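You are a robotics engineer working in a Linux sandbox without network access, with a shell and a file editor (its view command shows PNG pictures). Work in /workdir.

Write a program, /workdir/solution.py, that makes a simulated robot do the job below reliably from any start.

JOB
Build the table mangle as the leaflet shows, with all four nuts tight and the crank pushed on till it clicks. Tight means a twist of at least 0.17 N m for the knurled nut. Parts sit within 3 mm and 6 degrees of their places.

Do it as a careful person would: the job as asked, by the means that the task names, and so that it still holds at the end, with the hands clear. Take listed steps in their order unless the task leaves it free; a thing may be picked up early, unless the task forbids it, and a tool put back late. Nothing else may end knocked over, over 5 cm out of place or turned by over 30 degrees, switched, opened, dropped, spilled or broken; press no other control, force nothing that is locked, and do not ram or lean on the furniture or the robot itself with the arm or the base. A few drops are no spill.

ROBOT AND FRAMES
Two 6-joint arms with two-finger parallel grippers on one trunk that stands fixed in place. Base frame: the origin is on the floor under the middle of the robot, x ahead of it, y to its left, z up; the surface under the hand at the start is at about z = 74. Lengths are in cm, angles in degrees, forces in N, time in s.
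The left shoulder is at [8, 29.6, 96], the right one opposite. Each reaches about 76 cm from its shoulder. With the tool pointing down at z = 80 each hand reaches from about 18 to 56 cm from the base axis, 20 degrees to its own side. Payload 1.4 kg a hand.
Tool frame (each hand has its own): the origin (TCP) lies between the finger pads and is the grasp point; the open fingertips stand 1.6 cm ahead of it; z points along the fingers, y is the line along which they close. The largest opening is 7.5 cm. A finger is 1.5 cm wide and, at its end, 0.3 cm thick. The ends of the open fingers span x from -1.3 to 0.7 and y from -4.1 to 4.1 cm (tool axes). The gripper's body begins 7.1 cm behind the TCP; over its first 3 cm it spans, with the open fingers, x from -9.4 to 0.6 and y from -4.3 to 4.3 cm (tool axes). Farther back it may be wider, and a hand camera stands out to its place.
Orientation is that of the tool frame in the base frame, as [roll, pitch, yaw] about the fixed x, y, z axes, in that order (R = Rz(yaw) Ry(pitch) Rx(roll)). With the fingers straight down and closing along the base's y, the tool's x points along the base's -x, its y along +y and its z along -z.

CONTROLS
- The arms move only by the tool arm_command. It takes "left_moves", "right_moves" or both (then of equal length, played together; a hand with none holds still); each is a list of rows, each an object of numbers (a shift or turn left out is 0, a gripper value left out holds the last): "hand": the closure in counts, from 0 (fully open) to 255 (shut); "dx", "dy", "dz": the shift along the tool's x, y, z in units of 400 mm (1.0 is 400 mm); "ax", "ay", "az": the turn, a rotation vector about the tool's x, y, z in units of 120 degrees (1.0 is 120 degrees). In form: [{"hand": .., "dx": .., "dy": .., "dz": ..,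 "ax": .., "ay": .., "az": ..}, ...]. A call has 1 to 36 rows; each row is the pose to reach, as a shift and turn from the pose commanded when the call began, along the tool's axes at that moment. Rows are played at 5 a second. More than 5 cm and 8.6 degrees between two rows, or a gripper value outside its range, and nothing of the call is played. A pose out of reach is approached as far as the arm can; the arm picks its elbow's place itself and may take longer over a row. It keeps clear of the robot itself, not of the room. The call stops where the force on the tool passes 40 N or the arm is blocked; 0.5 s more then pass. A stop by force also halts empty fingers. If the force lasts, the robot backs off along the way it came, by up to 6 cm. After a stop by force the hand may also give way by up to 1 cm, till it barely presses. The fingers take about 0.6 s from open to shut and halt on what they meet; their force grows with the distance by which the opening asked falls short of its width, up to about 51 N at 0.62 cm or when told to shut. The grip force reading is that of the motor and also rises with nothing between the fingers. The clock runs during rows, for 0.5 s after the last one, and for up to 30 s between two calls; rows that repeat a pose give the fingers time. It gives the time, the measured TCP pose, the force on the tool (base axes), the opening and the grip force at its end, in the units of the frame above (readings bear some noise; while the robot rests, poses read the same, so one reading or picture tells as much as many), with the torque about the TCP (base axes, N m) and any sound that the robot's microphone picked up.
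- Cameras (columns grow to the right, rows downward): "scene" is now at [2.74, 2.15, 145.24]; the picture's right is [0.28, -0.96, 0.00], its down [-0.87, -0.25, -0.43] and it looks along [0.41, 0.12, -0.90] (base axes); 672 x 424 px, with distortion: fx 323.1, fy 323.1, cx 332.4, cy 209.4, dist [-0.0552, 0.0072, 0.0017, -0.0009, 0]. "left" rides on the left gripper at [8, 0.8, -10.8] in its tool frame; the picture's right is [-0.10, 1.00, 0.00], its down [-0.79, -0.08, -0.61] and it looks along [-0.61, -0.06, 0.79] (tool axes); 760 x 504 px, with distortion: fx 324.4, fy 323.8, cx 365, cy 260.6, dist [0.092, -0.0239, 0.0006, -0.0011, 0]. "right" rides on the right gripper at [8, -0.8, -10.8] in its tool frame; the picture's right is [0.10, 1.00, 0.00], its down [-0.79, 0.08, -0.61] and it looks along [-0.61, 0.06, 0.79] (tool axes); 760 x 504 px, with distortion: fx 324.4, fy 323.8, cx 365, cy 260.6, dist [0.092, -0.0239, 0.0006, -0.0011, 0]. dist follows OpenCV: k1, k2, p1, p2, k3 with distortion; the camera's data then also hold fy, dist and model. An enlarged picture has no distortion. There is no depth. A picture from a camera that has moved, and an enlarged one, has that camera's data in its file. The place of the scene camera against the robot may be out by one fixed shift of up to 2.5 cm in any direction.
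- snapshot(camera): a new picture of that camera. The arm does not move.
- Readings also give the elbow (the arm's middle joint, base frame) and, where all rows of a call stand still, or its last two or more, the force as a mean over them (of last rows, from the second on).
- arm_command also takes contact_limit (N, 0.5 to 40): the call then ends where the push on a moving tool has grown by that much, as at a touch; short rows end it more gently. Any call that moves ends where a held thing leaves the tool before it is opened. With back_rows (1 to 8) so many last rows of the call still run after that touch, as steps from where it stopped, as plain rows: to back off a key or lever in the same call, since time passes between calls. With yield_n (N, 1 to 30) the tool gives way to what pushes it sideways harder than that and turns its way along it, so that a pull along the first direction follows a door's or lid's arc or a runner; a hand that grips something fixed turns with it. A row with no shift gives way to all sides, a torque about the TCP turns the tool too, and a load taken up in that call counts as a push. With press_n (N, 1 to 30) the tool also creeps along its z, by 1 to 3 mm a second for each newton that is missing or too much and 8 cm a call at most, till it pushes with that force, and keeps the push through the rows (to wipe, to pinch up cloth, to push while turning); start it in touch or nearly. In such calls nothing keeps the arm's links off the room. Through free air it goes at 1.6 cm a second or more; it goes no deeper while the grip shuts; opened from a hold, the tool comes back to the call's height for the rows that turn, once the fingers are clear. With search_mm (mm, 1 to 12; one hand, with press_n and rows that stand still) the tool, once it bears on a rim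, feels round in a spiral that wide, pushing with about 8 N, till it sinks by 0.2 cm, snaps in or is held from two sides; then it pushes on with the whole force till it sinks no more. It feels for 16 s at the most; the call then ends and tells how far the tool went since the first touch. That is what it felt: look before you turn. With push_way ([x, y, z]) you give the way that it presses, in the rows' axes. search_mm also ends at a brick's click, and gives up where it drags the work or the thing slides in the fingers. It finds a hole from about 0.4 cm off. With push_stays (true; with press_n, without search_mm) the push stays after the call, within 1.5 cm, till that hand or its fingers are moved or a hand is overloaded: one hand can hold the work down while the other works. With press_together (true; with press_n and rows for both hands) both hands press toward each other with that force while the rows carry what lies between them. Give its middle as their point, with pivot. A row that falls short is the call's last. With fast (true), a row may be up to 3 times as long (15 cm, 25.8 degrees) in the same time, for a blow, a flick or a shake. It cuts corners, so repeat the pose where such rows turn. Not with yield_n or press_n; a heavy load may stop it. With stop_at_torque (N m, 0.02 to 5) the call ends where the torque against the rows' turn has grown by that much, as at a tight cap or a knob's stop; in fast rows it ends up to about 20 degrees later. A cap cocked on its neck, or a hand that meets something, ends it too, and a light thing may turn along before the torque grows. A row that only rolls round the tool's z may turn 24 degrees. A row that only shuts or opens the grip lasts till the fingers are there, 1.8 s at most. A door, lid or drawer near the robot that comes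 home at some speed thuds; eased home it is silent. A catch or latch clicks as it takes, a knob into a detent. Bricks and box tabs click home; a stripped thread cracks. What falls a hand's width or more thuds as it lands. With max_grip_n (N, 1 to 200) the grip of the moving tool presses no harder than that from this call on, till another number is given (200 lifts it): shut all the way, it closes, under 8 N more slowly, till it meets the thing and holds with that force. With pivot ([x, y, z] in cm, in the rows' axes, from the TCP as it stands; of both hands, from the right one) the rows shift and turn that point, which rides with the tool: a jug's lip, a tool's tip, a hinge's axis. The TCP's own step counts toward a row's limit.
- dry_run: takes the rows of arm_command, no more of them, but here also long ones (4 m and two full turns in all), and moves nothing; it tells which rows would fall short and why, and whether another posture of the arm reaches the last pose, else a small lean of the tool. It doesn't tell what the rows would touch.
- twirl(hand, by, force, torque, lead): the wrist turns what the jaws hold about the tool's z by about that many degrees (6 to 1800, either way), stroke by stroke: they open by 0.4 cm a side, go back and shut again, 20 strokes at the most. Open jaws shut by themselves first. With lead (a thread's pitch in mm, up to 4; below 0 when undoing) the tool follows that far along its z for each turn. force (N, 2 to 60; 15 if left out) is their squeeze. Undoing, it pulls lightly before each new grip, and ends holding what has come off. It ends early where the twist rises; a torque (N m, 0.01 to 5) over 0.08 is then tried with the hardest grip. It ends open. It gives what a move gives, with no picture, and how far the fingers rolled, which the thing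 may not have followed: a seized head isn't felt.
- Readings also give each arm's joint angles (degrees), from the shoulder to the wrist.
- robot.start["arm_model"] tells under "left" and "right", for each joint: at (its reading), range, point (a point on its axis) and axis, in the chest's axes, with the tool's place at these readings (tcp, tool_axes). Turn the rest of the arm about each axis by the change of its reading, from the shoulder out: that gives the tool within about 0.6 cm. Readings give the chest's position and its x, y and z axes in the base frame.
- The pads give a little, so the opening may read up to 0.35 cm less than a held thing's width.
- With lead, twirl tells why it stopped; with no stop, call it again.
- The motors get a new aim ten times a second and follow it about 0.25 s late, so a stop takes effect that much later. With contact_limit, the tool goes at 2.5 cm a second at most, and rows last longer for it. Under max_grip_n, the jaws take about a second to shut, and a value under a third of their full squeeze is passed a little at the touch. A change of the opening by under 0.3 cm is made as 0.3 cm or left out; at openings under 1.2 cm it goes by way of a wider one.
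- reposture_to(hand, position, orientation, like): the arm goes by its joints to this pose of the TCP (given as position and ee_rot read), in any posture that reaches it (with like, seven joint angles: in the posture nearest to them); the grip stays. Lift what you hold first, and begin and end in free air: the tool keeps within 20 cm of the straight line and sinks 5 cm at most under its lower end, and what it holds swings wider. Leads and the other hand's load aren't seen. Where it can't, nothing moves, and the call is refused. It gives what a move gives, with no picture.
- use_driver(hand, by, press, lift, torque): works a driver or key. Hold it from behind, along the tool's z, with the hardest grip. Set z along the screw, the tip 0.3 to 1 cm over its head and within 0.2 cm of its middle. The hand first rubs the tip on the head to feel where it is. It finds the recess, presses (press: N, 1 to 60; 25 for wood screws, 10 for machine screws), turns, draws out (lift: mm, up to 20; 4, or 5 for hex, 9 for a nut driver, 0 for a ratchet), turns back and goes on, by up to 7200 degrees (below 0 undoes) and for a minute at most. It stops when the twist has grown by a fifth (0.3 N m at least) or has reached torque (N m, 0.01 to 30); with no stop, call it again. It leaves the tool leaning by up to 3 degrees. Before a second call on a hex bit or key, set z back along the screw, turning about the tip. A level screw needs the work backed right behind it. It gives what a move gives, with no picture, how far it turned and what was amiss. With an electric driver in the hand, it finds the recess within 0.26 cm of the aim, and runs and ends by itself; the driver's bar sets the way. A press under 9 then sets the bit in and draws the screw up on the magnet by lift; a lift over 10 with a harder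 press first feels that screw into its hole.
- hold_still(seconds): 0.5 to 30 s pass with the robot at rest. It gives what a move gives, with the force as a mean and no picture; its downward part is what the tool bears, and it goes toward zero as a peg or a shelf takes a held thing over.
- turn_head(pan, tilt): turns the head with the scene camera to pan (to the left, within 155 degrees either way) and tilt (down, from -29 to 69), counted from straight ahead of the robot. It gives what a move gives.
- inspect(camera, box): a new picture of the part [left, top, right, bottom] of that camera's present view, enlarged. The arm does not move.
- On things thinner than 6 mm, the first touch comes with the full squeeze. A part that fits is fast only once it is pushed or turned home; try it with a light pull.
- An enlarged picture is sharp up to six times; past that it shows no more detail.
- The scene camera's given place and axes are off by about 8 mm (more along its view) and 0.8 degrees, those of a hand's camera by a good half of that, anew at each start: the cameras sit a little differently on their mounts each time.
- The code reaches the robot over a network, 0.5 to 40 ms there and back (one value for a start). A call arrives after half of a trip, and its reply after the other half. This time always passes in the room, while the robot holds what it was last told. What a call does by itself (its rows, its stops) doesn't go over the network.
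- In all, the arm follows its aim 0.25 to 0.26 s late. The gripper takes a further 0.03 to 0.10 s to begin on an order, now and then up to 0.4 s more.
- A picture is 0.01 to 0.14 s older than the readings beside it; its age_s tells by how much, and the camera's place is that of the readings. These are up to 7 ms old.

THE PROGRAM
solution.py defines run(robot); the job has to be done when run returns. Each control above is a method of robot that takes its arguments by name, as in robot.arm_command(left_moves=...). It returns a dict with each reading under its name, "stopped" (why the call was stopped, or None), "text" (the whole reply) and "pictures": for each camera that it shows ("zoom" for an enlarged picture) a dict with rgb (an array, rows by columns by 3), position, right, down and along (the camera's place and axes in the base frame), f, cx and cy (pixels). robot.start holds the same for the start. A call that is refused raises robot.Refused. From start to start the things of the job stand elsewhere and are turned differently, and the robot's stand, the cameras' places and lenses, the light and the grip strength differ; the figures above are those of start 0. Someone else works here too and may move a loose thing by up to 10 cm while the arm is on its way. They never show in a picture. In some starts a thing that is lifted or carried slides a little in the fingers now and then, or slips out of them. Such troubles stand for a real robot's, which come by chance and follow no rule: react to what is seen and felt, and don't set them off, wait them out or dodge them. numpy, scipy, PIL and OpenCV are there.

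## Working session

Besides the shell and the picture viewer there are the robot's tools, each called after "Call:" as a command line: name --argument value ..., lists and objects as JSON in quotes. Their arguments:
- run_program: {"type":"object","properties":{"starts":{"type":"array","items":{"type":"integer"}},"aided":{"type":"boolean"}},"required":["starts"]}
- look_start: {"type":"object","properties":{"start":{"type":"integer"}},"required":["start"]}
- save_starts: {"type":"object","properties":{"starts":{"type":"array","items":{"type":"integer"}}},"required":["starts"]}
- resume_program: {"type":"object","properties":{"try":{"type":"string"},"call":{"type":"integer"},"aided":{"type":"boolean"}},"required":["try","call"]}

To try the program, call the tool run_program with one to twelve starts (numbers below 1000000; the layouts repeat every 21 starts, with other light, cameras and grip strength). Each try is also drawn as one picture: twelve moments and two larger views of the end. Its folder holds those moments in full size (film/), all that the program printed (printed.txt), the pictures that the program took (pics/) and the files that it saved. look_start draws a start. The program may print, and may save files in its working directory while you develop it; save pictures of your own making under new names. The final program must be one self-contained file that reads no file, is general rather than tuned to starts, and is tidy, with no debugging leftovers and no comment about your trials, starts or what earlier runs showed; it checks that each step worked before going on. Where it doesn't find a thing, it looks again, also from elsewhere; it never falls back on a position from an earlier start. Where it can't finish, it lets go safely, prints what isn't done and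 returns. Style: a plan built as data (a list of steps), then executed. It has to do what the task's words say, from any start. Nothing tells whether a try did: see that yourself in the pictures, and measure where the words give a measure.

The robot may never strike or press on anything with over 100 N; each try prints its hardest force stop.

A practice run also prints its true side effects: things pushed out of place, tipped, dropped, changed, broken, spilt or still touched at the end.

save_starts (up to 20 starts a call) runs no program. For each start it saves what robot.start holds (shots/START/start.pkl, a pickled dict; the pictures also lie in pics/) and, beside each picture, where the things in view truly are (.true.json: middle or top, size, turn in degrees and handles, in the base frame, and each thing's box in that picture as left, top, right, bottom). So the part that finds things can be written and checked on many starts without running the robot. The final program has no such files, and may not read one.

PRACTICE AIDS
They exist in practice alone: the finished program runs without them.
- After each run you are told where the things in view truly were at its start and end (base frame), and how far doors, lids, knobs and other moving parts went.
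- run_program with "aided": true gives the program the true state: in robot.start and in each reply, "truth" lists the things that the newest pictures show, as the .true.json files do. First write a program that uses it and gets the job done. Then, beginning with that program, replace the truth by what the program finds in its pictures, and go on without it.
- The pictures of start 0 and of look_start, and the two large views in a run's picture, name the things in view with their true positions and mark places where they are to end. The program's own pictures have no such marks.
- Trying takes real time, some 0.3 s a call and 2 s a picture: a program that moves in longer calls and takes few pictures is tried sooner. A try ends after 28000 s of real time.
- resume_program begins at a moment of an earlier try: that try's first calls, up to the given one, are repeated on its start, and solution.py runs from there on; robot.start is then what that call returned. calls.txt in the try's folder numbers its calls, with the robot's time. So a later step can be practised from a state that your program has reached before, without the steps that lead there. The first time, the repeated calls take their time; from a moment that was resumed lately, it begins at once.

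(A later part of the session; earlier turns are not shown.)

```bash
cd /workdir/dev; sed -n 331,600p job.py; for r in ../runs/05[0-6]*; do echo $r $(stat -c '%w | %y' $r | sed 's/\.[0-9]* +0000//g'); done
```

```text
    def set_up(self, step):
        """Puts the frame within reach, and lets its x point to the end at which the crank is better fitted."""
        self.place_frame()
        rollers, poses, costs = self.find(DRIVE_ROLLER), self.frame.T @ HALF_TURN, []
        for T in poses:
            self.set_frame(T)
            cost = UNFIT
            with suppress(NoGrip):
                cost = self.legs_for(rollers, list(self.stations(step_for(DRIVE_ROLLER), self.relief(*self.of_kind(*PARTS[1:])))))[3]
            costs.append(min(cost, UNFIT) + self.crank_cost())
            trace('roller end', cost, costs[-1])  #DEV
        self.set_frame(poses[np.argmin(costs)])

    def turn(self, step):
        """Moves the frame again if the crank is out of reach; with the rollers off their cradle there is more room."""
        if self.crank_cost() >= UNFIT:
            self.place_frame()

    def click(self, step):
        """Presses the crank home."""
        crank = self.fitted_before(step)
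        if not self.left.clicked:
            self.poke(apply(crank.place, HUB_END), -step.way, 30.)
        self.verify(None, crank, PLAN[PLAN.index(step) - 1])
        if not self.left.clicked:
            raise Trouble('the crank does not click')

    def crank_swing(self):
        """Where, which way and how far the crank's handle has to be pushed to hang straight down."""
        step = step_for(CRANK)
        crank = self.fitted(step)
        score, place = self.see_fitted(self.look_at(crank), crank, step)
        if score < 0.35:
            raise Trouble('the crank is not to be made out')
        self.assign(crank, place)
        angle = heading(place[1:3, 1])
        way = turn_x(angle - np.clip(angle, -30, 30) / 2)[:3, 1] * -np.sign(angle)
        trace('swing', angle)  #DEV
        return apply(place, HANDLE) - HANDLE_RADIUS * way, way, math.radians(min(30, abs(angle))) * -HANDLE[2]

    def hang(self, step):
        """Turns the crank till it hangs straight down."""
        self.adjust(self.crank_swing, 0.4, 12.)

    def end_float(self):
        """Where, which way and how far the roller that has slid most along its axis has to be pushed back."""
        steps, floats = [step_for(DRIVE_ROLLER), step_for(TOP_ROLLER)], []
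        tips = np.vstack([apply(self.frame.T @ step.place, ring(circle(0.6), 0, -SHAFT_TIP - 0.3)[::3]) for step in steps])
        arm = self.visit(tips, 16, 24) or self.left
        views = [arm.look(tips, 3.), arm.look()]
        if self.see_frame(views, 0.4, self.side_view(), arm) < 0.25:
            raise Astray('the frame is not where it was')
        for step in steps:
            starts = [self.frame.T @ shift(x) @ step.place for x in np.arange(-0.45, 0.46, 0.15)]
            score, T, _ = best_fit(views[:1], SHAFT_END, starts, stiffness((0.3, 0.05, 0.05), 0.1), 0.06, self.cover(self.fitted(step)), 4, 0.035)
            trace('float', score, (inv(self.frame.T) @ T)[:3, 3], view=views[0], items=[(SHAFT_END, T)])  #DEV
            if score < 0.35:
                raise Trouble(f'the end of the {step.kind.name} is not to be made out')
            floats.append((inv(self.frame.T) @ T)[0, 3])
        k = int(abs(floats[0]) < FLOAT)
        tip = -SHAFT_TIP if floats[k] < 0 else (HUB_TIP, SHAFT_TIP)[k]
        return apply(steps[k].place, (tip + floats[k], 0, 0)), np.array([-np.sign(floats[k]), 0, 0]), abs(floats[k])

    def centre(self, step):
        """Pushes the rollers back to the middle, from where the push on the crank has slid them."""
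        self.adjust(self.end_float, FLOAT, 20.)

    def stations(self, step, relief):
        """The poses at which the part of a step may be let go, each with its release length."""
        stations, F = {}, self.frame.T
        for k, release in enumerate(step.releases):
            motions = [shift(*step.way * length) for length in np.linspace(0, step.entry + HOVER - release, 4)]
            motions += [raised(motion, 0.8) for motion, _ in step.path]
            if step.action == 'tighten':
                motions += [shift(z=length) @ step.place @ turn_z(-angle) @ inv(step.place)
                            for length in (0, step.entry) for angle in np.linspace(0, LEAST_STROKE, 3)]
            for turn in step.turns:
                T = F @ shift(*step.way * release) @ step.place @ turn
                waiting = apply(F @ shift(*step.way * (step.entry + HOVER + 0.5)) @ step.place @ turn, step.kind.skin)
                cost = k + UNFIT * (step.kind is CRANK and not relief.clear(waiting, 0.6))
                stations[Station(step.kind, T, self.arms, relief, F @ motions @ inv(F), step.spare, cost)] = release
        return stations

    def find(self, kind, place=None):
        """The loose things of some kind; what is missing is looked for first.

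        If none is on the table, the next try looks whether one has dropped into some place of the frame."""
        self.take_stock([kind])
        loose = [t for t in self.of_kind(kind) if t.place is None]
        if not loose:
            self.seen[:], self.ghosts = False, []
            if place is not None and self.last_place is not None:
                self.things.append(Thing(kind, None))
                self.assign(self.things[-1], place)
            raise Trouble(f'no {kind.name} is to be seen')
        return [t for t in loose if self.in_frame(t)] or loose

    def fit(self, step):
        """Fetches a part, puts it in its place, lets go and checks how it sits."""
        arm, thing = None, self.fitted(step)
        if thing is None:
            things = self.find(step.kind, step.place)
            stations = self.stations(step, self.relief(*things))
            arm, station, T = self.fetch(things, list(stations))
            thing, place = arm.held, shift(*-step.way * stations[station]) @ inv(self.frame.T) @ T
            self.left.clicked = self.right.clicked = False
            self.insert(arm, step, place, stations[station])
            if step.kind in PINNED:
                self.try_pin(arm, step)
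            if step.kind is NUT:
                self.try_stud(arm, step, place)
            arm.open(arm.width + step.spare)
            arm.held = None
            self.assign(thing, place)
            arm.withdraw(raised(arm.aim, 3))
        self.verify(arm, thing, step)

    def fitted(self, step):
        """The part that has been put in the place of a step, or None."""
        placed = [t for t in self.of_kind(step.kind) if t.place is not None]
        return next((t for t in placed if np.linalg.norm((t.place - step.place)[:2, 3]) < 2.5), None)

    def fitted_before(self, step):
        """The part that the step before has fitted; that step is done again if the part has come loose."""
        if self.fitted(step) is None:
            self.fit(PLAN[PLAN.index(step) - 1])
        return self.fitted(step)

    def stroke_angles(self, arm, step, place, relief):
        """The angles about its stud through which a nut can be turned in one stroke."""
        angles = np.arange(-LONGEST_STROKE, LONGEST_STROKE + 1, 7.5)
        q, room = arm.joints(np.array([[self.on_way(arm, step, place @ turn_z(-a), length) for a in angles] for length in (0, step.entry)]))
        ok = ((room > 4) & arm.free(q, relief, arm.width + step.spare, shy=False)).all(0)
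        ok |= (angles >= 0) & (angles <= LEAST_STROKE)
        stretch = np.cumsum(~ok)
        angles = angles[ok & (stretch == stretch[len(angles) // 2])]
        return angles[np.abs(angles - np.median(angles) - 1) <= LONGEST_STROKE / 2 + 3.7]

    def see_nut(self, arm, nut, step, length, careful=False):
        """Measures how far a nut on its stud stands over its seat."""
        views = [self.pictured(arm, nut, 3.5)]
        side = self.side_view(nut) if careful else []
        self.see_frame(views + [arm.look()] if careful else views, 0.3 if careful else 0.1, side, arm)
        views += side
        starts = [self.frame.T @ shift(z=length + dz) @ step.place for dz in np.arange(-0.6, 0.61, 0.2)]
        score, T, _ = best_fit(views, nut.shape, starts, stiffness((0.005, 0.005, 0.3), 0.2), 0.07, self.cover(nut), 3, 0.035)
        length = (inv(self.frame.T @ step.place) @ T)[2, 3]
        trace('nut', score, length, view=views[0], items=[(nut.shape, T)])  #DEV
        if score < 0.4:
            arm.withdraw(raised(arm.aim, 3))
            self.verify(None, nut, PLAN[PLAN.index(step) - 1])
            raise Trouble('the nut is not to be made out on its stud')
        self.assign(nut, shift(z=max(length, 0)) @ step.place)
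        return length

    def try_twist(self, arm, poses):
        """Turns a nut by small steps with the hardest grip till it resists as a tight one. Returns the greatest twist."""
        arm.close()
        twists = []
        for T in between(poses[0], poses[4], 1., 2.5):
            arm.move([T] * 2)
            twists.append(arm['torque'][2])
            if twists[-1] > TIGHT_TWIST or len(twists) > 3 and max(twists) < SEATING_TWIST:
                break
        trace('twists', np.array(twists))  #DEV
        return np.mean(sorted(twists)[-2:])

    def tighten(self, step):
        """Runs a nut down its stud stroke by stroke, and turns it tight."""
        nut = self.fitted_before(step)
        relief = self.relief(nut)
        station, k, turn, g = cheapest(list(self.stations(step, relief)))
        arm, place = self.arms[k], step.place @ NUT.turns[turn]
        arm.in_hand, arm.width = inv(NUT.grips[g]), NUT.widths[g]
        angles, opening = self.stroke_angles(arm, step, place, relief), arm.width + step.spare
        self.go(arm, self.on_way(arm, step, place, step.entry + HOVER + 0.6), opening)
        length = self.see_nut(arm, nut, step, (nut.place - step.place)[2, 3], True)
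        arm.reach(self.on_way(arm, step, place, length))
        arm.sweep_through([self.on_way(arm, step, place @ turn_z(-a), length) for a in angles[angles <= 0][::-1]])
        seated, advance = False, PITCH * np.ptp(angles) / 360
        for count in range(int(2 * THREAD / advance)):
            if count % 5 == 0 or seated:
                length = self.see_nut(arm, nut, step, length)
            poses = [self.on_way(arm, step, place @ turn_z(-a), max(0, length) - 0.04) for a in angles]
            if gap(arm.aim, poses[0])[0] > 0.08:
                arm.move(poses[0])
            if (seated or length < -0.12) and self.try_twist(arm, poses) > LEAST_TWIST and length < 0.22:
                arm.move(arm.T)
                arm.open(opening)
                arm.withdraw(raised(arm.aim, 3))
                return
            now = int(np.argmin([gap(T, arm.aim)[1] for T in poses]))
            seated = arm.sweep_through(poses[now:], 255, max_grip_n=RUNNING_GRIP, stop_at_torque=SEATING_TWIST)
            trace('stroke', length, untwist(inv(poses[-1]) @ arm.T) * UNITS, np.array(arm['wrist_force']), arm['torque'][2], arm['width'])  #DEV
            now = int(np.argmin([gap(T, arm.aim)[1] for T in poses]))
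            arm.sweep_through(poses[now::-1], closure_for(opening))
            length -= advance
        raise Trouble('the nut does not come tight')

    def recover(self, trouble):
        """Gets the hands clear and empty after a trouble."""
        for arm in self.arms:
            if arm.held:
                with suppress(Trouble):
                    self.check_grip(arm)
            arm.back_off(self.relief())
            if arm.held:
                arm.shunned.append(arm.destination)
                self.put_down(arm)
        if isinstance(trouble, Astray):
            self.refind_frame()
            self.follow_frame(self.look_at(self.frame), 1.5)

    def persist(self, action, *arguments, tries=24):
        """Does something, and begins it again after each trouble."""
        last = None
        for _ in range(tries):
            try:
                if last:
                    self.recover(last)
                return action(*arguments)
            except Exception as trouble:
                trace('TROUBLE', trouble if isinstance(trouble, Trouble) else traceback.format_exc())  #DEV
                print(f'Trouble in {action.__name__}: {trouble}.')
                last = trouble
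        raise Trouble(last)

    def check_pan(self):
        """Makes sure of the pan from close by: it is white, and a patch of light on the table may pass for it."""
        pan = self.find(PAN)[0]
        self.confirm(self.look_at(pan), pan)

    def prepare(self):
        """Maps the table, and learns the errors of the arms and their cameras."""
        self.persist(self.map_table, tries=3)
        for arm, count in zip(self.arms, (9, 7)):
            arm.find_mount()
            self.persist(self.calibrate, arm, count, tries=3)
            self.persist(self.park, arm)
        self.persist(self.survey)
        self.persist(self.sweep, PARTS)
        with suppress(Trouble):
            self.persist(self.check_pan, tries=4)

    def clear_hands(self):
        """Lets go of everything safely, and takes the hands away from the work."""
        with suppress(Trouble):
            self.persist(self.recover, None, tries=3)
        for arm in self.arms:
            with suppress(Trouble):
                self.persist(self.park, arm, 60, tries=3)


def run(robot):
    fitter, steps = Fitter(robot), list(PLAN)
    try:
        fitter.prepare()
        while steps:
            fitter.persist(getattr(fitter, steps[0].action), steps[0])
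            steps.pop(0)
    except Trouble as trouble:
        print(f'Gave up: {trouble}. Not done: ' + ', '.join(f'{step.action} ({step.kind.name})' for step in steps) + '.')
    else:
        print('The mangle is built.')
    fitter.clear_hands()
../runs/050_start49 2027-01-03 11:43:14 | 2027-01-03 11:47:15
../runs/051_start47 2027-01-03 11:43:14 | 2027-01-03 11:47:13
../runs/051_start50 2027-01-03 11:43:14 | 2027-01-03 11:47:11
../runs/051_start51 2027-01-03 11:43:14 | 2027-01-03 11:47:14
../runs/051_start52 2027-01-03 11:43:14 | 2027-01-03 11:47:13
../runs/051_start53 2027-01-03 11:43:14 | 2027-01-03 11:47:14
../runs/051_start54 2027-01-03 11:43:14 | 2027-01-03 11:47:15
../runs/051_start59 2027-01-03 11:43:14 | 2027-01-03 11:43:21
../runs/051_start61 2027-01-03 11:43:14 | 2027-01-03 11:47:15
../runs/051_start69 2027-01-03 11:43:14 | 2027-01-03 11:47:12
../runs/051_start81 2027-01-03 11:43:14 | 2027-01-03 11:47:11
../runs/052_start51 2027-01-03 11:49:19 | 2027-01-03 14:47:45
../runs/052_start54 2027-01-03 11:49:18 | 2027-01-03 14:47:45
../runs/052_start58 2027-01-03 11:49:01 | 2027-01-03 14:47:46
../runs/052_start59 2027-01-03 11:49:02 | 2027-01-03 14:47:46
../runs/052_start63 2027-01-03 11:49:01 | 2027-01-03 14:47:46
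../runs/052_start69 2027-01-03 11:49:19 | 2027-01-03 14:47:46
../runs/052_start81 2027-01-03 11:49:02 | 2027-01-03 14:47:47
../runs/053_start102 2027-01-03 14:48:49 | 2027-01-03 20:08:01
../runs/053_start64 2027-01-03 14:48:50 | 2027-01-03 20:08:00
../runs/053_start66 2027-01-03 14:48:34 | 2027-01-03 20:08:00
../runs/053_start67 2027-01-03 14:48:34 | 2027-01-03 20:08:00
../runs/053_start72 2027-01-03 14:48:48 | 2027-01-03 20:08:00
../runs/053_start80 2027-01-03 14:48:34 | 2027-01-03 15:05:16
../runs/053_start84 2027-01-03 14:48:35 | 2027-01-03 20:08:01
../runs/054_start101 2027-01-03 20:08:48 | 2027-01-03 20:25:58
../runs/054_start105 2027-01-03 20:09:01 | 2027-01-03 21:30:18
../runs/054_start55 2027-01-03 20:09:01 | 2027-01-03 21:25:30
../runs/054_start57 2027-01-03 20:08:48 | 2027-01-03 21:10:13
../runs/054_start65 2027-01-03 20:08:48 | 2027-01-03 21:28:30
../runs/054_start79 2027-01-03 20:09:02 | 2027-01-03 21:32:25
../runs/054_start93 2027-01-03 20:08:48 | 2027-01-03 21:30:54
../runs/055_start100 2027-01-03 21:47:59 | 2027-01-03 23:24:39
../runs/055_start122 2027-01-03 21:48:10 | 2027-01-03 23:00:28
../runs/055_start20 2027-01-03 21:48:12 | 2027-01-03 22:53:43
../runs/055_start70 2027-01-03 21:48:12 | 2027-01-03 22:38:19
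../runs/055_start77 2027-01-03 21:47:59 | 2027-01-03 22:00:29
../runs/055_start86 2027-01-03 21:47:59 | 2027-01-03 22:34:12
../runs/055_start90 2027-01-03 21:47:57 | 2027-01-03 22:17:04
../runs/056_start0 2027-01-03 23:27:36 | 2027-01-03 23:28:42
```

```bash
cd /workdir/dev; cat look.py
```

```text
from find import *

# ---------------------------------------------------------------- looking round

SCENE_TILES = [[x, y, x + 240, y + 151] for y in (0, 136, 273) for x in (0, 216, 432)]
LANDMARKS = (FRAME, BOARD, RAIL, PEG_BOARD, TOP_ROLLER, DRIVE_ROLLER)
LARGE = (RAIL, DRIVE_ROLLER, TOP_ROLLER, BOARD, PEG_BOARD, PAN, CRANK)
UNKNOWN_TABLE = Shape([box(16, 100, -70, 110, TABLE, TABLE + STUD_TOP + 1)])


def rectangle_round(*points):
    return cv2.boxPoints(cv2.minAreaRect(np.vstack(points).astype(np.float32))).astype(float)


class Lookout(Stock):
    """The robot's cameras and the arms that carry them."""

    def __init__(self, robot):
        super().__init__()
        self.robot, self.rng = robot, np.random.default_rng(1)
        self.left, self.right = self.arms = Arm(robot, 'left'), Arm(robot, 'right')
        self.left.other, self.right.other = self.right, self.left
        self.scene = self.scene_tint = self.last_place = None
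        self.scene_fix, self.frame_in_scene, self.sightings = np.eye(4), np.eye(4), []

    def relief(self, *without, trunk=True):
        if not self.things:
            return Relief([(UNKNOWN_TABLE, np.eye(4))])
        out = list(without) + [arm.held for arm in self.arms]
        return Relief([(t.shape, t.T) for t in self.things if t not in out], trunk)

    def carry(self, T):
        super().carry(T)
        self.scene_fix = T @ self.scene_fix
        self.sightings = [(arm, q, T @ seen, root) for arm, q, seen, root in self.sightings]

    def park(self, arm, swing=115):
        swing *= SIDES[arm.side]
        T = tool(swing, 8, 0, foot(arm.side) + apply(turn_z(swing), (21, 0, 5)))
        if gap(arm.T, T)[0] > 3:
            arm.travel(T, self.relief())

    def go(self, arm, T, opening=None, relief=None):
        """Takes an arm to a pose, with the other one out of its way."""
        other = arm.other
        if np.linalg.norm(other.balls()[:, None] - np.linspace(foot(arm.side), T[:3, 3], 6), axis=2).min() < 28:
            self.park(other, 45)
        arm.travel(T, relief or self.relief(), opening)

    def scene_view(self, points=None, spare=2., shade=3.):
        """The whole scene in a sharp picture, or the part of it that shows some points.

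        What lies less than shade from the arms counts as hidden."""
        if points is None:
            self.scene = self.robot.snapshot(camera='scene')['pictures']['scene']
            view = stitch(self.scene, [self.robot.inspect(camera='scene', box=b)['pictures']['zoom'] for b in SCENE_TILES])
        else:
            area = picture_box(self.scene, apply(inv(self.scene_fix @ View(self.scene).T), points), spare)
            view = View(self.robot.inspect(camera='scene', box=area)['pictures']['zoom'])
        view.T, view.cover = self.scene_fix @ view.T, [(ROBOT_BODY, np.eye(4), 0.5)] + self.left.bulk(shade) + self.right.bulk(shade)
        return view

    def scan(self, view, point, tint, *without, detail=22.):
        """Makes a view of the table near a point ready for a search for unknown things."""
        steps = np.arange(-1, 1, 0.02) * 0.6 * view.size[0] / view.f * np.linalg.norm(view.T[:3, 3] - point)
        region = np.array([(point[0] + a, point[1] + b, TABLE) for a in steps for b in steps])
        scan = Scan(view.shrunk(detail * np.linalg.norm(view.T[:3, 3] - point) / view.f), region, tint)
        self.screen(scan, *without)
        return scan

    def map_table(self):
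        """Finds the table and the large things on it with the scene camera."""
        for arm in self.arms:
            self.park(arm)
        ahead = heading(self.robot.start['pictures']['scene']['along'])
        for pan in (ahead, 20., 45., -5.):
            self.robot.turn_head(pan=float(pan), tilt=58.)
            view = self.scene_view(shade=1.5)
            cover, view.cover, self.things = view.cover, [], []
            scan = Scan(view, TABLE_MIDDLE)
            self.outline, self.scene_tint = scan.table(), scan.white[1:]
            for kind in (FRAME, LEAFLET, BOARD, PEG_BOARD, RAIL):
                self.find_large(scan, kind, 1.5)
            if self.of_kind(FRAME):
                break
        else:
            self.things = []
            raise Trouble('the frame is not to be seen')
        for _ in range(2):
            T = true_level(view, self.things) @ inv(view.T)
            self.carry(T)
            view.T = T @ view.T
        self.things, scan = [], Scan(view, TABLE_MIDDLE)
        for kind in (FRAME, LEAFLET):
            self.find_large(scan, kind)
        scan.hide_all(cover[1:])
        self.outline = rectangle_round(scan.table())
        scan.keep_to(self.outline)
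        for kind in LARGE:
            self.find_large(scan, kind)
        self.outline = rectangle_round(self.outline, *(apply(t.T, t.shape.corners)[:, :2] for t in self.of_kind(RAIL, PEG_BOARD)))
        trace('map', *[t.kind.name for t in self.things], view=view, items=[(t.shape, t.T) for t in self.things])  #DEV
        if not self.of_kind(FRAME):
            self.things = []
            raise Trouble('the frame is not to be seen')

    def take_in(self, scan, enlarge, farthest):
        """Adds the missing things that a scan shows, and notes the bare table in it."""
        for kind in self.missing(LARGE):
            self.find_large(scan, kind, 0.3)
        self.find_small(scan, enlarge)
        low, high = scan.view.project(self.grid), scan.view.project(self.grid + (0, 0, 2))
        self.seen |= (scan.view.inside(low, 8) & scan.view.inside(high, 8) & ~lookup(scan.hidden, low) &
                      (np.linalg.norm(self.grid - scan.eye, axis=-1) < farthest))
        trace('missing', *[k.name for k in self.missing()], view=scan.view, items=[(t.shape, t.T) for t in self.things])  #DEV

    def survey(self):
        """Checks the map against the scene camera and looks for what is missing."""
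        for arm in self.arms:
            self.park(arm)
        view = self.scene_view()
        scan = Scan(view, TABLE_MIDDLE, self.scene_tint)
        self.screen(scan)
        scan.keep_to(self.outline)
        self.take_in(scan, lambda point: self.scan(self.scene_view(point[None]), point, self.scene_tint), 150)
        for kind in self.missing(LARGE) if self.last_place is not None else []:
            thing = self.find_fallen(Scan(view, TABLE_MIDDLE, self.scene_tint), kind, self.last_place)
            if thing:
                self.things.append(thing)
                ray = unit(thing.centre - scan.eye)
                starts = [shift(*ray * length) @ thing.T @ turn_y(a) for length in np.arange(-2, 4.1, 0.5) for a in (-6, -3, 0, 3, 6)]
                thing.T = best_fit([view, self.look_at(thing).look()], thing.shape, starts, stiffness(1., 5.), 0.4, self.cover(thing), 6, 0.1)[1]
                trace('fallen at', thing.centre)  #DEV

    def refind_frame(self):
        """Looks for the frame afresh with the scene camera."""
        for arm in self.arms:
            self.park(arm)
        scan = Scan(self.scene_view(), TABLE_MIDDLE, self.scene_tint)
        spots = table_grid(0.7, self.frame.T[:2, 3] - 13, self.frame.T[:2, 3] + 13).reshape(-1, 3)
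        found = scan.best(FRAME, spots, 0.5, 8)
        if found and found[0].score > 0.25:
            self.set_frame(on_table(level(FRAME.nearest(found[0].T, self.frame.T))))

    def take_stock(self, kinds):
        """Looks for the missing things of some kinds."""
        for search in (self.survey, lambda: self.sweep(kinds, self.last_place)):
            if self.missing(kinds):
                search()

    def viewpoints(self, arm, points, near, far, margin=3., n=4000):
        """Reachable tool poses from which the camera sees most of some points, with their joint angles."""
        u, middle = self.rng.uniform, points.mean(0)
        outward = heading(middle - foot(arm.side))
        R = (spin(2, np.radians(outward + u(-115, 115, n))) @ spin(1, np.radians(u(-42, 25, n))) @
             spin(0, np.radians(u(-25, 25, n))) @ TOOL_DOWN[:3, :3])
        aim = apply(arm.mount, unit(np.c_[u(-0.3, 0.3, n), u(-0.3, 0.5, n), np.ones(n)]) * u(near, far, (n, 1)))
        T = np.tile(np.eye(4), (n, 1, 1))
        T[:, :3, :3], T[:, :3, 3] = R, middle - (R @ aim[..., None])[..., 0]
        q, room = arm.joints(T)
        T, q = T[room > 5], q[room > 5]
        ok = arm.free(q, self.relief(), FULL_OPENING, margin, shy=False)
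        T, q = T[ok][:300], q[ok][:300]
        camera = View(arm.camera, arm.mount)
        uv = camera.pixels(apply(inv(T @ arm.mount), points))
        seen = camera.inside(uv, 15) & (lookup(camera.mask(hand(FULL_OPENING)[0], np.eye(4)), uv) == 0)
        eyes = np.repeat((T @ arm.mount)[:, :3, 3], len(points), 0)
        for shape, U in [(ROBOT_BODY, np.eye(4))] + [(t.shape, t.T) for t in self.things if not t.kind.small]:
            if shape.distance(apply(inv(U), points)).mean() > 0.3:
                X = apply(inv(U), np.tile(points, (len(T), 1)))
                seen &= ~shape.blocks(X, apply(inv(U), eyes), 0.2).reshape(seen.shape)
        share = seen.mean(1)
        ok = (share > 0.85 * share.max(initial=0)) & (share > 0.2)
        return T[ok], q[ok]

    def visit(self, points, near, far, arms=None):
        """Brings a hand's camera to where it looks down on some points. Returns the arm, or None."""
        middle = points.mean(0)
        for arm in arms or sorted(self.arms, key=lambda a: np.linalg.norm(middle - foot(a.side)) - 8 * (a is self.left)):
            for stretch in (1, 1.6):
                T, q = self.viewpoints(arm, points, near, far * stretch) if arm.held is None else ([], [])
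                if len(T):
                    rays = (T @ arm.mount)[:, :3, 3] - middle
                    cost = (np.abs(unit(rays)[:, 2] - 0.82) * 200 + np.linalg.norm(rays, axis=1) * 2 +
                            np.abs(q - arm.q)[:, 3:].max(1) / 4)
                    self.go(arm, T[np.argmin(cost)], FULL_OPENING)
                    return arm
        return None

    def look_at(self, thing):
        """Brings a hand's camera to where it has a good view of a thing. Returns the arm."""
        return self.visit(apply(thing.T, thing.kind.skin[::1 + len(thing.kind.skin) // 20]), 16, 26) or self.left

    def sweep(self, kinds, near=None, looks=10):
        """Looks with the hands' cameras at the unseen parts of the table till some kinds are all found."""
        reach = np.min([np.linalg.norm((self.grid - foot(side))[..., :2], axis=-1) for side in SIDES], 0)
        open_ = (inset(self.outline, self.grid) > -3) & (reach < 70) & (self.relief().under(self.grid, 0.6) < TABLE + 1.3 + 3 * self.dropped)
        for _ in range(looks):
            wanted = self.missing(kinds)
            unseen = open_ & ~self.seen
            if not wanted or not unseen.any():
                break
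            likely = [near] if near is not None else [t.centre for t in self.things if t.kind.small == wanted[0].small]
            distance = np.linalg.norm(self.grid[:, :, None, :2] - np.array(likely + [foot('left')])[:, :2], axis=-1)
            weight = unseen * (0.02 + np.exp(-distance[..., :max(1, len(likely))].min(-1) / (8 if wanted[0].small else 25)))
            weight = cv2.GaussianBlur(weight, (0, 0), 3 if wanted[0].small else 6) * unseen
            middle = self.grid.reshape(-1, 3)[np.argmax(weight)]
            patch = unseen & (np.linalg.norm(self.grid - middle, axis=-1) < 10)
            points = self.grid[patch][::max(1, patch.sum() // 25)] + (0, 0, 1)
            open_ &= np.linalg.norm(self.grid - middle, axis=-1) > 5
            arm = self.visit(points, 22, 30)
            if arm:
                view = arm.look(points, 5 if wanted[0].small else 14)
                self.take_in(self.scan(view, middle, arm.tint, detail=13),
                             lambda point: self.scan(arm.look(point[None], 3.5), point, arm.tint), 50)

    def sight(self, arm, thing, spread):
        """Finds a landmark although the camera may point some degrees wrong, and learns the arm's errors from it."""
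        view = arm.look(apply(thing.T, thing.shape.corners), 1 + spread / 2)
        eye = shift(*view.T[:3, 3])
        grid = np.arange(-spread, spread + 0.1, 1.5)
        starts = [eye @ pose(rot(view.T[:3, :3] @ np.radians([a, b, 0]))) @ inv(eye) @ thing.T for a in grid for b in grid]
        score, T, information = best_fit([view], thing.shape, starts, stiffness(2, 3), 0.45, self.cover(thing))
        trace('sight', arm.side, thing.kind.name, score, gap(T, thing.T), view=view, items=[(thing.shape, T)])  #DEV
        if score < 0.42:
            return False
        A = adjoint(inv(view.tool) @ T)
        doubt = A @ (np.linalg.inv(information) + np.linalg.inv(stiffness(0.12, 0.25))) @ A.T
        root = np.linalg.cholesky(np.linalg.inv(doubt + np.linalg.inv(stiffness(0.08, 0.2)))).T
        self.sightings.append((arm, view.q, thing.T @ inv(T) @ view.tool, root))
        if arm.tint is None:
            arm.tint = Scan(view, table_grid(0.5).reshape(-1, 3)).white[1:]
        self.carry(fit_errors(self.arms, self.sightings))
        return True

    def calibrate(self, arm, count):
        """Looks at landmarks from poses spread over the arm's reach."""
        marks = [t for t in self.of_kind(*LANDMARKS) if np.linalg.norm((t.centre - foot(arm.side))[:2]) < 62 or t is self.frame]
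        for _ in range(count + 4):
            known = [s[1] for s in self.sightings if s[0] is arm]
            if len(known) >= count:
                break
            options = []
            for thing in [self.frame] if len(known) < 2 else self.rng.permutation(marks)[:3]:
                skin = apply(thing.T, thing.kind.skin[::len(thing.kind.skin) // 20])
                T, q = self.viewpoints(arm, skin, 20, 34 if known and thing is not self.frame else 55, 3. if known else 7.)
                apart = np.linalg.norm((q[:, None] - np.array(known + [arm.q])) * (2, 1, 1, 1, 1.5, 0.7), axis=2).min(1)
                options += [(a - np.abs(p - arm.q).max() / 5, U, thing) for a, U, p in zip(apart, T, q)]
            if options:
                _, T, thing = max(options, key=lambda o: o[0])
                self.go(arm, T, FULL_OPENING)
                self.sight(arm, thing, 3 if len(known) > 1 else 9)
        if sum(s[0] is arm for s in self.sightings) < count / 2:
            raise Trouble(f'the {arm.side} camera does not find the things that the scene camera shows')
```

```bash
cd /workdir/dev; cat parts.py; grep -n "def distance" -A28 geo.py; cat space.py | sed -n 1,111p
```

```text
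from kin import *
from functools import lru_cache, reduce

# ---------------------------------------------------------------- the parts

TABLE = 74.
CHEEK, STUD, BOARD_PEG = 12.5, 2.9, 7.
BASE_TOP, SLOT_FLOOR, BRACKET_TOP, POST_TOP, SPACER_TOP, STUD_TOP = 1.4, 5.6, 8.39, 16.25, 19.31, 21.4
HALF_TURN = [np.eye(4), turn_z(180)]


def frame_shape():
    solids = [prism(rounded(14.95, 7.43, 2), 2, 0.4, BASE_TOP, 'base')]
    for sx in (1, -1):
        x = sx * CHEEK
        solids.append(prism([(-6.16, BASE_TOP), (6.16, BASE_TOP), (4, SLOT_FLOOR), (-4, SLOT_FLOOR)], 0, x - 0.97, x + 0.97))
        for sy in (1, -1):
            post = [(0.9, SLOT_FLOOR), (4, SLOT_FLOOR), (4, 15.84), (3.7, POST_TOP), (1.12, POST_TOP), (0.9, 15.86)]
            bracket = [(4, 3.67), (9.38, 7.78), (9.38, BRACKET_TOP), (4, BRACKET_TOP)]
            solids.append(prism(np.array(post) * (sy, 1), 0, x - 0.97, x + 0.97))
            solids.append(prism(np.array(bracket) * (sy, 1), 0, x - 0.78, x + 0.78))
            solids += rod(2, (x, sy * STUD), 0.65, POST_TOP, SPACER_TOP, 'spacer')
            solids += rod(2, (x, sy * STUD), 0.29, SPACER_TOP, STUD_TOP, 'stud', (0, 0.1))
            solids += rod(2, (x, sy * BOARD_PEG), 0.37, BRACKET_TOP, 9.89, 'peg', (0, 0.14))
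    return Shape(solids, spacing=0.2)


def bearing_solids(back, face):
    """Block with two flanges and a round seat in one face."""
    r, depth = 0.83, 0.37
    ys = np.linspace(-1, 1, 7) * math.sqrt(r * r - (r - depth) ** 2)
    zs = np.r_[face, face - np.sign(face - back) * (np.sqrt(r * r - ys ** 2) - r + depth), face]
    solids = []
    for x0, x1, half in ((-1.07, 1.07, 0.79), (1.07, 1.47, 1.33), (-1.47, -1.07, 1.33)):
        y = np.r_[-half, ys, half]
        solids += [prism([(y[i], back), (y[i + 1], back), (y[i + 1], zs[i + 1]), (y[i], zs[i])], 0, x0, x1)
                   for i in range(8)]
    return solids


def roller_shape(long_end):
    solids = rod(0, (0, 0), 2.5, -10.8, 10.8, 'body', (0.2, 0.2)) + rod(0, (0, 0), 0.8, -10.8, -14.4, 'shaft', (0, 0.12))
    if long_end:
        solids += rod(0, (0, 0), 0.8, 10.8, 15.1, 'shaft') + rod(0, (0, 0), 0.6, 15.1, 17.2, 'shaft', (0, 0.12))
    else:
        solids += rod(0, (0, 0), 0.8, 10.8, 14.4, 'shaft', (0, 0.12))
    return Shape(solids, [ring(circle(1.7), 0, s * 10.8) for s in (1, -1)], spacing=0.2)


def rail_shape():
    x = np.linspace(-11.4, 11.4, 17)
    arch = np.r_[np.c_[x, 3.8 - 2.93 * (x / 11.4) ** 2], [(11.4, 0), (-11.4, 0)]]
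    solids = [box(s * 11.4, s * 13.8, -4.1, 4.1, 0, 0.76, 'plate') for s in (1, -1)] + [prism(arch, 1, -0.72, 0.72)]
    holes = [ring(circle(0.36, (a * CHEEK, b * STUD)), 2, 0.76) for a in (1, -1) for b in (1, -1)]
    return Shape(solids, holes, spacing=0.15)


def pan_shape():
    sole, knee, rim = (section(rounded(10 - d, 2.75 - d, 0.8 - d), 2, z) for d, z in ((0.4, 0), (0.12, 0.3), (0, 2)))
    solids = [Solid(knee, rim), Solid(sole, knee, drawn=False)]
    return Shape(solids, [ring(rounded(9.8, 2.55, 0.6), 2, 2)], spacing=0.15, doubt=0.2, bloom=1.6)


def nut_shape():
    solids = rod(2, (0, 0), 0.71, 0, 0.55) + rod(2, (0, 0), 1.17, 0.55, 1.6, bevel=(0.05, 0.1))
    return Shape(solids, [ring(circle(0.33), 2, z) for z in (0, 1.6)], spacing=0.06)


def board_shape():
    holes = [ring(circle(0.44, (s * CHEEK, 0)), 2, 1.2) for s in (1, -1)]
    return Shape([box(-13.8, 13.8, -2.4, 2.4, 0, 1.2)], holes, spacing=0.15)


def crank_shape():
    arm = [(0.79, -1), (0.79, -6.08), (0, -6.63), (-0.79, -6.08), (-0.79, -1)]
    handle = [(2.9, 0.75), (3.4, 1.12), (5., 1.05), (7.7, 1.27), (8.85, 1.27), (9.45, 0.75)]
    solids = rod(0, (0, 0), 1.28, 0, 2.92, bevel=(0.06, 0.06)) + [prism(arm, 0, 2.25, 2.89)]
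    solids += [cone(0, (0, -5.7), r0, r1, x0, x1, 'handle') for (x0, r0), (x1, r1) in zip(handle, handle[1:])]
    return Shape(solids, [ring(circle(0.74), 0, 0), ring(circle(1.28), 0, 2.12)], spacing=0.1)


def pinches(centres, closing, width, leans, depths=(0.65,), cost=0.):
    """Grips as (tool pose in the part's frame, width, cost). closing turns the tool about the centre."""
    return [(shift(*centre) @ closing @ tool(0, lean) @ shift(0.05, 0, -depth), width, cost + 0.3 * i + 0.4 * j)
            for i, centre in enumerate(centres) for lean in leans for j, depth in enumerate(depths)]


@lru_cache(None)
def finger_skin(opening):
    return skin([s for s in fingers(opening) if s.tag == 'finger'], 0.6)


def set_down(shape, T):
    """A pose shifted so that the shape stands on the level plane with its middle over the origin."""
    return shift(*-apply(T, shape.centre)[:2], -apply(T, shape.corners)[:, 2].min()) @ T


class Kind:
    """A sort of thing: its shape and paint, the turns that leave it unchanged, its grips and how it can lie."""

    def __init__(self, name, count, shape, paint, turns, grips=(), ups=((0, 0, 1),), spare=1.6):
        self.name, self.count, self.shape, self.paint, self.turns = name, count, shape, paint, np.array(turns)
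        grips = [g for g in grips if shape.distance(apply(g[0], finger_skin(g[1] + 0.4))).min() > 0]
        self.grips, self.widths, self.costs = (np.array([g[k] for g in grips]) for k in range(3))
        self.spare, self.small = spare, shape.radius < 4
        self.skin = skin(shape.solids, 0.9)
        self.rests = [set_down(shape, pose(Rotation.align_vectors([(0, 0, 1)], [up])[0].as_matrix())) for up in unit(ups)]
        self.stands = [T for T in self.rests if np.abs(T[2, :3]).max() > 0.99]

    def turned_over(self, T):
        return T @ shift(z=self.shape.hi[2]) @ turn_x(180)

    def nearest(self, T, other):
        """Of the poses that look the same as T, the one that is turned least from another."""
        T = min(T @ self.turns, key=lambda U: gap(U, other)[1])
        axis = np.abs(unit(rvec(self.turns[1]))) if len(self.turns) > 2 else np.zeros(3)
        return T @ pose(rot(axis * rvec(inv(T) @ other)))

    def yaws(self, rest, step):
        """Headings that all give a different look in one way of lying."""
        same = sum(abs((rest @ T @ inv(rest))[2, 2] - 1) < 1e-6 for T in self.turns)
        return np.linspace(0, 360 / same, math.ceil(360 / same / step), endpoint=False) if same < 8 else [0.]


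ANY_LEAN, SOME_LEAN = range(-165, 181, 15), range(-30, 46, 5)
ABOUT_X, ABOUT_Z = [turn_x(a) for a in range(0, 360, 15)], [turn_z(a) for a in range(0, 360, 15)]
ALONG = [(x, 0) for x in (0, 2, -2, 4, -4)]
STRAIGHT, ACROSS = np.eye(4), turn_z(90)
BLOCK_UPS = [(0, 0, 1), (0, 1, 0), (1, 0, 0)]
WOOD_HEIGHT = 2.2

FRAME = Kind('frame', 1, frame_shape(), 'red', HALF_TURN,
             [(T @ grip, width, cost) for T in HALF_TURN for s in (1, -1) for grip, width, cost in
              pinches([(s * CHEEK, -BOARD_PEG, 7.1)], ACROSS, 1.6, (43, 50, 57), (0.3,)) +
              pinches([(s * CHEEK, BOARD_PEG, 7.1)], ACROSS, 1.6, (-30, -45), (0.3,)) +
              pinches([(s * CHEEK, -2.6, 12)], ACROSS, 2., (50, 60, 70), (0.2,), 1.) +
              pinches([(s * CHEEK, 2.6, 12)], ACROSS, 2., (-30, -45), (0.2,), 1.) +
              pinches([(-CHEEK, s * 2.45, 12.2)], STRAIGHT, 3.1, (62,), (-0.4,), 1.5) +
              pinches([(-CHEEK, s * 2.45, 14.)], STRAIGHT, 3.1, (40,), (0.,), 2.) +
              pinches([(CHEEK, s * 2.45, 12)], STRAIGHT, 3.1, (-35, -45), (0.,), 1.5)], spare=1.1)
PAN = Kind('drip pan', 1, pan_shape(), 'white', HALF_TURN,
           [g for lean in SOME_LEAN for g in pinches([(x + lean / 5.7, 0, 1.2) for x in (-0.2, 0.7, 0.05, 0.45, -0.5, 1.)], STRAIGHT, 5.4, [lean])],
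           spare=1.8)
WOOD = Kind('wooden bearing', 2, Shape(bearing_solids(0, WOOD_HEIGHT), spacing=0.07), 'brown', HALF_TURN,
            pinches([(0, 0, 1.3), (0, 0, 1.65), (0, 0, 0.9)], ACROSS, 3., ANY_LEAN, (0.65, 1.)) +
            pinches([(1.1, 0, 1.1), (-1.1, 0, 1.1)], STRAIGHT, 2.8, ANY_LEAN, (0.65, 1.), 1.), BLOCK_UPS)
BRASS = Kind('brass bearing', 2, Shape(bearing_solids(3.03, 0.05) + rod(2, (0, 0), 0.46, 3.03, 4.23, bevel=(0, 0.12)), spacing=0.07),
             'brass', HALF_TURN, pinches([(0, 0, 2.), (0, 0, 2.4), (0, 0, 1.5)], ACROSS, 3., ANY_LEAN, (0.65, 1.)) +
             pinches([(1.1, 0, 1.6), (-1.1, 0, 1.6)], STRAIGHT, 2.8, ANY_LEAN, (0.65, 1.), 1.), BLOCK_UPS)
DRIVE_ROLLER = Kind('drive roller', 1, roller_shape(True), 'black', ABOUT_X,
                    [g for flip in HALF_TURN for g in pinches([(x, 0, 0) for x in (0.3, 1.8, -1.2)], flip, 5., SOME_LEAN, (0.,))])
TOP_ROLLER = Kind('top roller', 1, roller_shape(False), 'cream', ABOUT_X + [turn_z(180) @ T for T in ABOUT_X],
                  pinches([(x, 0, 0) for x in (0, 1.5, -1.5)], STRAIGHT, 5., SOME_LEAN, (0.,)))
SPRING = Kind('spring', 2, Shape(rod(2, (0, 0), 0.88, 0, 2.6, bevel=(0.07, 0.07)), [ring(circle(0.61), 2, z) for z in (0, 2.6)],
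                                 spacing=0.06, doubt=0.25),
              'steel', ABOUT_Z + [shift(z=2.6) @ turn_x(180) @ T for T in ABOUT_Z],
              [g for lean in (*range(-90, 91, 15), 23, 50) for g in
               pinches([(0, 0, 1.7), (0, 0, 1.3)], STRAIGHT, 1.8, [lean], (0.5, 0.9), min(3, ((lean - 38) / 12) ** 2))],
              [(0, 0, 1), (1, 0, 0)])
RAIL = Kind('top rail', 1, rail_shape(), 'red', HALF_TURN,
            pinches([(x, y, 2.7) for x, y in ALONG], STRAIGHT, 1.45, SOME_LEAN))
NUT = Kind('knurled nut', 4, nut_shape(), 'brass', ABOUT_Z,
           pinches([(0, 0, 1.1)], STRAIGHT, 2.35, (*range(-120, 136, 15), 8, 22, 48.5), (0.6, 0.85)) +
           pinches([(0, 0, 0.7), (0, 0, 0.45)], STRAIGHT, 2.35, (*range(150, 226, 15), 229), (0.85,)),
           [(0, 0, 1), (0.47, 0, 0.88), (0.75, 0, 0.66), (1, 0, 0), (0, 0, -1)])
BOARD = Kind('feed board', 2, board_shape(), 'pine', HALF_TURN,
             pinches([(x, y, 0.75) for x, y in ALONG], STRAIGHT, 4.8, SOME_LEAN, (0.95, 1.25)))
CRANK = Kind('crank', 1, crank_shape(), 'black', [np.eye(4)],
             [g for a in (90, -90) for flip in HALF_TURN for g in
              pinches([(x, 0, -5.7) for x in (6.2, 5, 8)], turn_x(a) @ flip, 2.3, SOME_LEAN, (0.6,))], [(0, 1, 0), (0, -1, 0)])
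SHAFT_END = Shape(rod(0, (0, 0), 0.8, -13.6, -14.47, bevel=(0, 0.12)), spacing=0.05)
ROLLERS = (DRIVE_ROLLER, TOP_ROLLER)
LONG = (*ROLLERS, RAIL, BOARD, PAN)
PARTS = [FRAME, RAIL, DRIVE_ROLLER, TOP_ROLLER, BOARD, PAN, CRANK, BRASS, NUT, WOOD, SPRING]

PEG_BOARD = Kind('peg board', 1, Shape([box(-13, 13, -4.9, 4.9, 0, 0.9)]), 'oak', HALF_TURN)
CRADLE = Kind('cradle', 1, Shape([box(-6.4, 6.4, -7.7, 7.7, 0, 0.9), box(-5.8, 5.8, -7, 7, 0.9, 1.2, drawn=False)]),
              'brown', HALF_TURN)
LEAFLET = Kind('leaflet', 1, Shape([prism([(0, 0), (15, 26.1), (15.1, 26.1), (20, 0)], 1, -21, 21)], spacing=0.5),
               'cream', [np.eye(4)])
FIXTURES = [LEAFLET, PEG_BOARD, CRADLE]


class Thing:
    """A thing in the room. A fitted part has a place in the frame's coordinates and moves with it."""

    def __init__(self, kind, T, score=0.):
        self.kind, self.shape, self.T, self.score, self.place = kind, kind.shape, T, score, None

    @property
    def centre(self):
        return apply(self.T, self.shape.centre)
234:    def distance(self, X):
235-        """Lower bound of the distance from points to the shape, negative inside."""
236-        if not len(X):
237-            return np.zeros(0)
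238-        return np.maximum.reduceat(X @ self.planes[:, :3].T + self.planes[:, 3], self.first, axis=1).min(1)
239-
240-    def blocks(self, X, eye, grow=-0.015):
241-        """Which of the points are hidden from the eye by this shape."""
242-        hidden = np.zeros(len(X), bool)
243-        ray = eye - X
244-        reach = (ray * ray).sum(1)
245-        for solid, centre, radius in zip(self.solids, self.centres, self.radii):
246-            t = np.clip(((centre - X) * ray).sum(1) / reach, 0, 1)
247-            near = np.nonzero((np.linalg.norm(X + t[:, None] * ray - centre, axis=1) < radius + abs(grow)) & ~hidden)[0]
248-            if len(near):
249-                d = X[near] @ solid.planes[:, :3].T + solid.planes[:, 3] - grow
250-                rate = ray[near] @ solid.planes[:, :3].T
251-                rate[rate == 0] = 1e-12
252-                t = -d / rate
253-                hidden[near] = np.where(rate < 0, t, 0).max(1).clip(0) < np.where(rate > 0, t, 1).min(1).clip(None, 1)
254-        return hidden
255-
256-    def outline(self, eye):
257-        """Indices of the edge samples in sight of the eye, and which of them lie on a silhouette."""
258-        view = eye - self.points
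259-        f1, f2 = (view * self.n1).sum(1) > 0, (view * self.n2).sum(1) > 0
260-        index = np.nonzero(self.wire | (f1 != f2) | (f1 & f2 & ~self.smooth))[0]
261-        index = index[~self.blocks(self.points[index], eye)]
262-        return index, (f1 != f2)[index]
from parts import *

# ---------------------------------------------------------------- free space

CELL, CORNER, CELLS = 0.2, np.array([-40., -90.]), (720, 1040)
ROBOT_BODY = Shape([box(-4, 16, -42, 42, 79, 85)] + [cone(2, foot(side)[:2], 4.5, 4.5, 85, 99) for side in SIDES])
# The room that the robot keeps its hands out of.
ROBOT_BULK = Shape([box(-5, 16, -42.6, 42.6, 79, 85.9), cone(2, (0, 0), 5, 5, 85, 152)] +
                   [cone(2, foot(side)[:2], 6.1, 6.1, 85, 101.5) for side in SIDES])


def cell_of(X):
    ij = np.round((X[..., :2] - CORNER) / CELL).astype(int)
    return np.clip(ij[..., 0], 0, CELLS[0] - 1), np.clip(ij[..., 1], 0, CELLS[1] - 1)


def stamp(heights, shape, T):
    """Raises a height map to the top of a shape."""
    for solid in shape.solids:
        corners = apply(T, solid.corners)
        (i0, i1), (j0, j1) = cell_of(np.array([corners.min(0) - CELL, corners.max(0) + CELL]))
        x, y = np.ogrid[i0:i1 + 1, j0:j1 + 1]
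        top, bottom = np.inf, -np.inf
        for a, b, c, d in solid.planes @ inv(T):
            z = (CELL / 2 * math.hypot(a, b) - d - a * (x * CELL + CORNER[0]) - b * (y * CELL + CORNER[1]))
            if c >= 0:
                top = np.minimum(top, z / max(c, 1e-6))
            else:
                bottom = np.maximum(bottom, z / min(c, -1e-6))
        top = np.where(top >= bottom, np.minimum(top, corners[:, 2].max()), 0)
        heights[i0:i1 + 1, j0:j1 + 1] = np.maximum(heights[i0:i1 + 1, j0:j1 + 1], top)


def disc(radius):
    n = int(radius + 0.5)
    return (np.hypot(*np.ogrid[-n:n + 1, -n:n + 1]) <= radius + 0.3).astype(np.uint8)


class Relief:
    """Height map of the table, the robot's trunk and some shapes."""

    def __init__(self, items, trunk=True):
        self.heights = np.full(CELLS, TABLE, np.float32)
        for shape, T in items + [(ROBOT_BULK, np.eye(4))] * trunk:
            stamp(self.heights, shape, T)
        self._swollen = {}

    def under(self, X, radius):
        """The greatest height within a radius of each point."""
        pool = 1 if radius < 1.5 else 4
        if radius not in self._swollen:
            heights = self.heights.reshape(CELLS[0] // pool, pool, -1, pool).max((1, 3))
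            self._swollen[radius] = cv2.dilate(heights, disc(radius / CELL / pool))
        i, j = cell_of(X)
        return self._swollen[radius][i // pool, j // pool]

    def clear(self, X, radius, above=None):
        """Whether balls about the points (last but one axis) all stay above the relief."""
        return (X[..., 2] - (radius if above is None else above) > self.under(X, radius)).all(-1)


def line_of(a, b, pace):
    """Steps from a to b, both included, none longer than pace in any coordinate."""
    return np.linspace(a, b, max(1, math.ceil(np.max(np.abs(b - a) / pace))) + 1)


def find_route(a, b, free, pace, spread, rng, tries=500):
    """Corners of a short route from a to b along which free holds, or None."""
    def open_between(p, q):
        steps = line_of(p, q, pace)[1:-1]
        return not len(steps) or (free(steps[::3]).all() and free(steps).all())

    def length(route):
        return np.linalg.norm(np.diff(route, axis=0) / pace, axis=1).sum()

    if open_between(a, b):
        return [a, b]
    trees = [([a], [0]), ([b], [0])]
    for n in range(tries):
        centres = a + rng.uniform(-0.1, 1.1, (24, 1)) * (b - a)
        samples = centres + rng.normal(size=centres.shape) * spread * (0.3 + min(1.5, n / 60))
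        samples = samples[free(samples)]
        if not len(samples):
            continue
        joined = []
        for nodes, parents in trees:
            nearest = np.argsort(np.linalg.norm((np.array(nodes) - samples[0]) / pace, axis=1))[:2]
            parent = next((k for k in nearest if open_between(nodes[k], samples[0])), None)
            if parent is not None:
                nodes.append(samples[0])
                parents.append(parent)
                branch, k = [samples[0]], parent
                while k:
                    branch, k = branch + [nodes[k]], parents[k]
                joined.append(branch + [nodes[0]])
        if len(joined) == 2:
            route = joined[0][::-1] + joined[1][1:]
            break
    else:
        return None
    for _ in range(40):
        if len(route) == 2:
            break
        k = rng.integers(1, len(route) - 1)
        middle = route[k] + rng.uniform(0.1, 0.6) * (route[k - 1] + rng.uniform() * (route[k + 1] - route[k - 1]) - route[k])
        for shorter in (route[:k] + route[k + 1:], route[:k] + [middle] + route[k + 1:]):
            changed = shorter[k - 1:k + 1 + len(shorter) - len(route) + 1]
            if length(shorter) < length(route) and all(map(open_between, changed, changed[1:])):
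                route = shorter
                break
    return route
```

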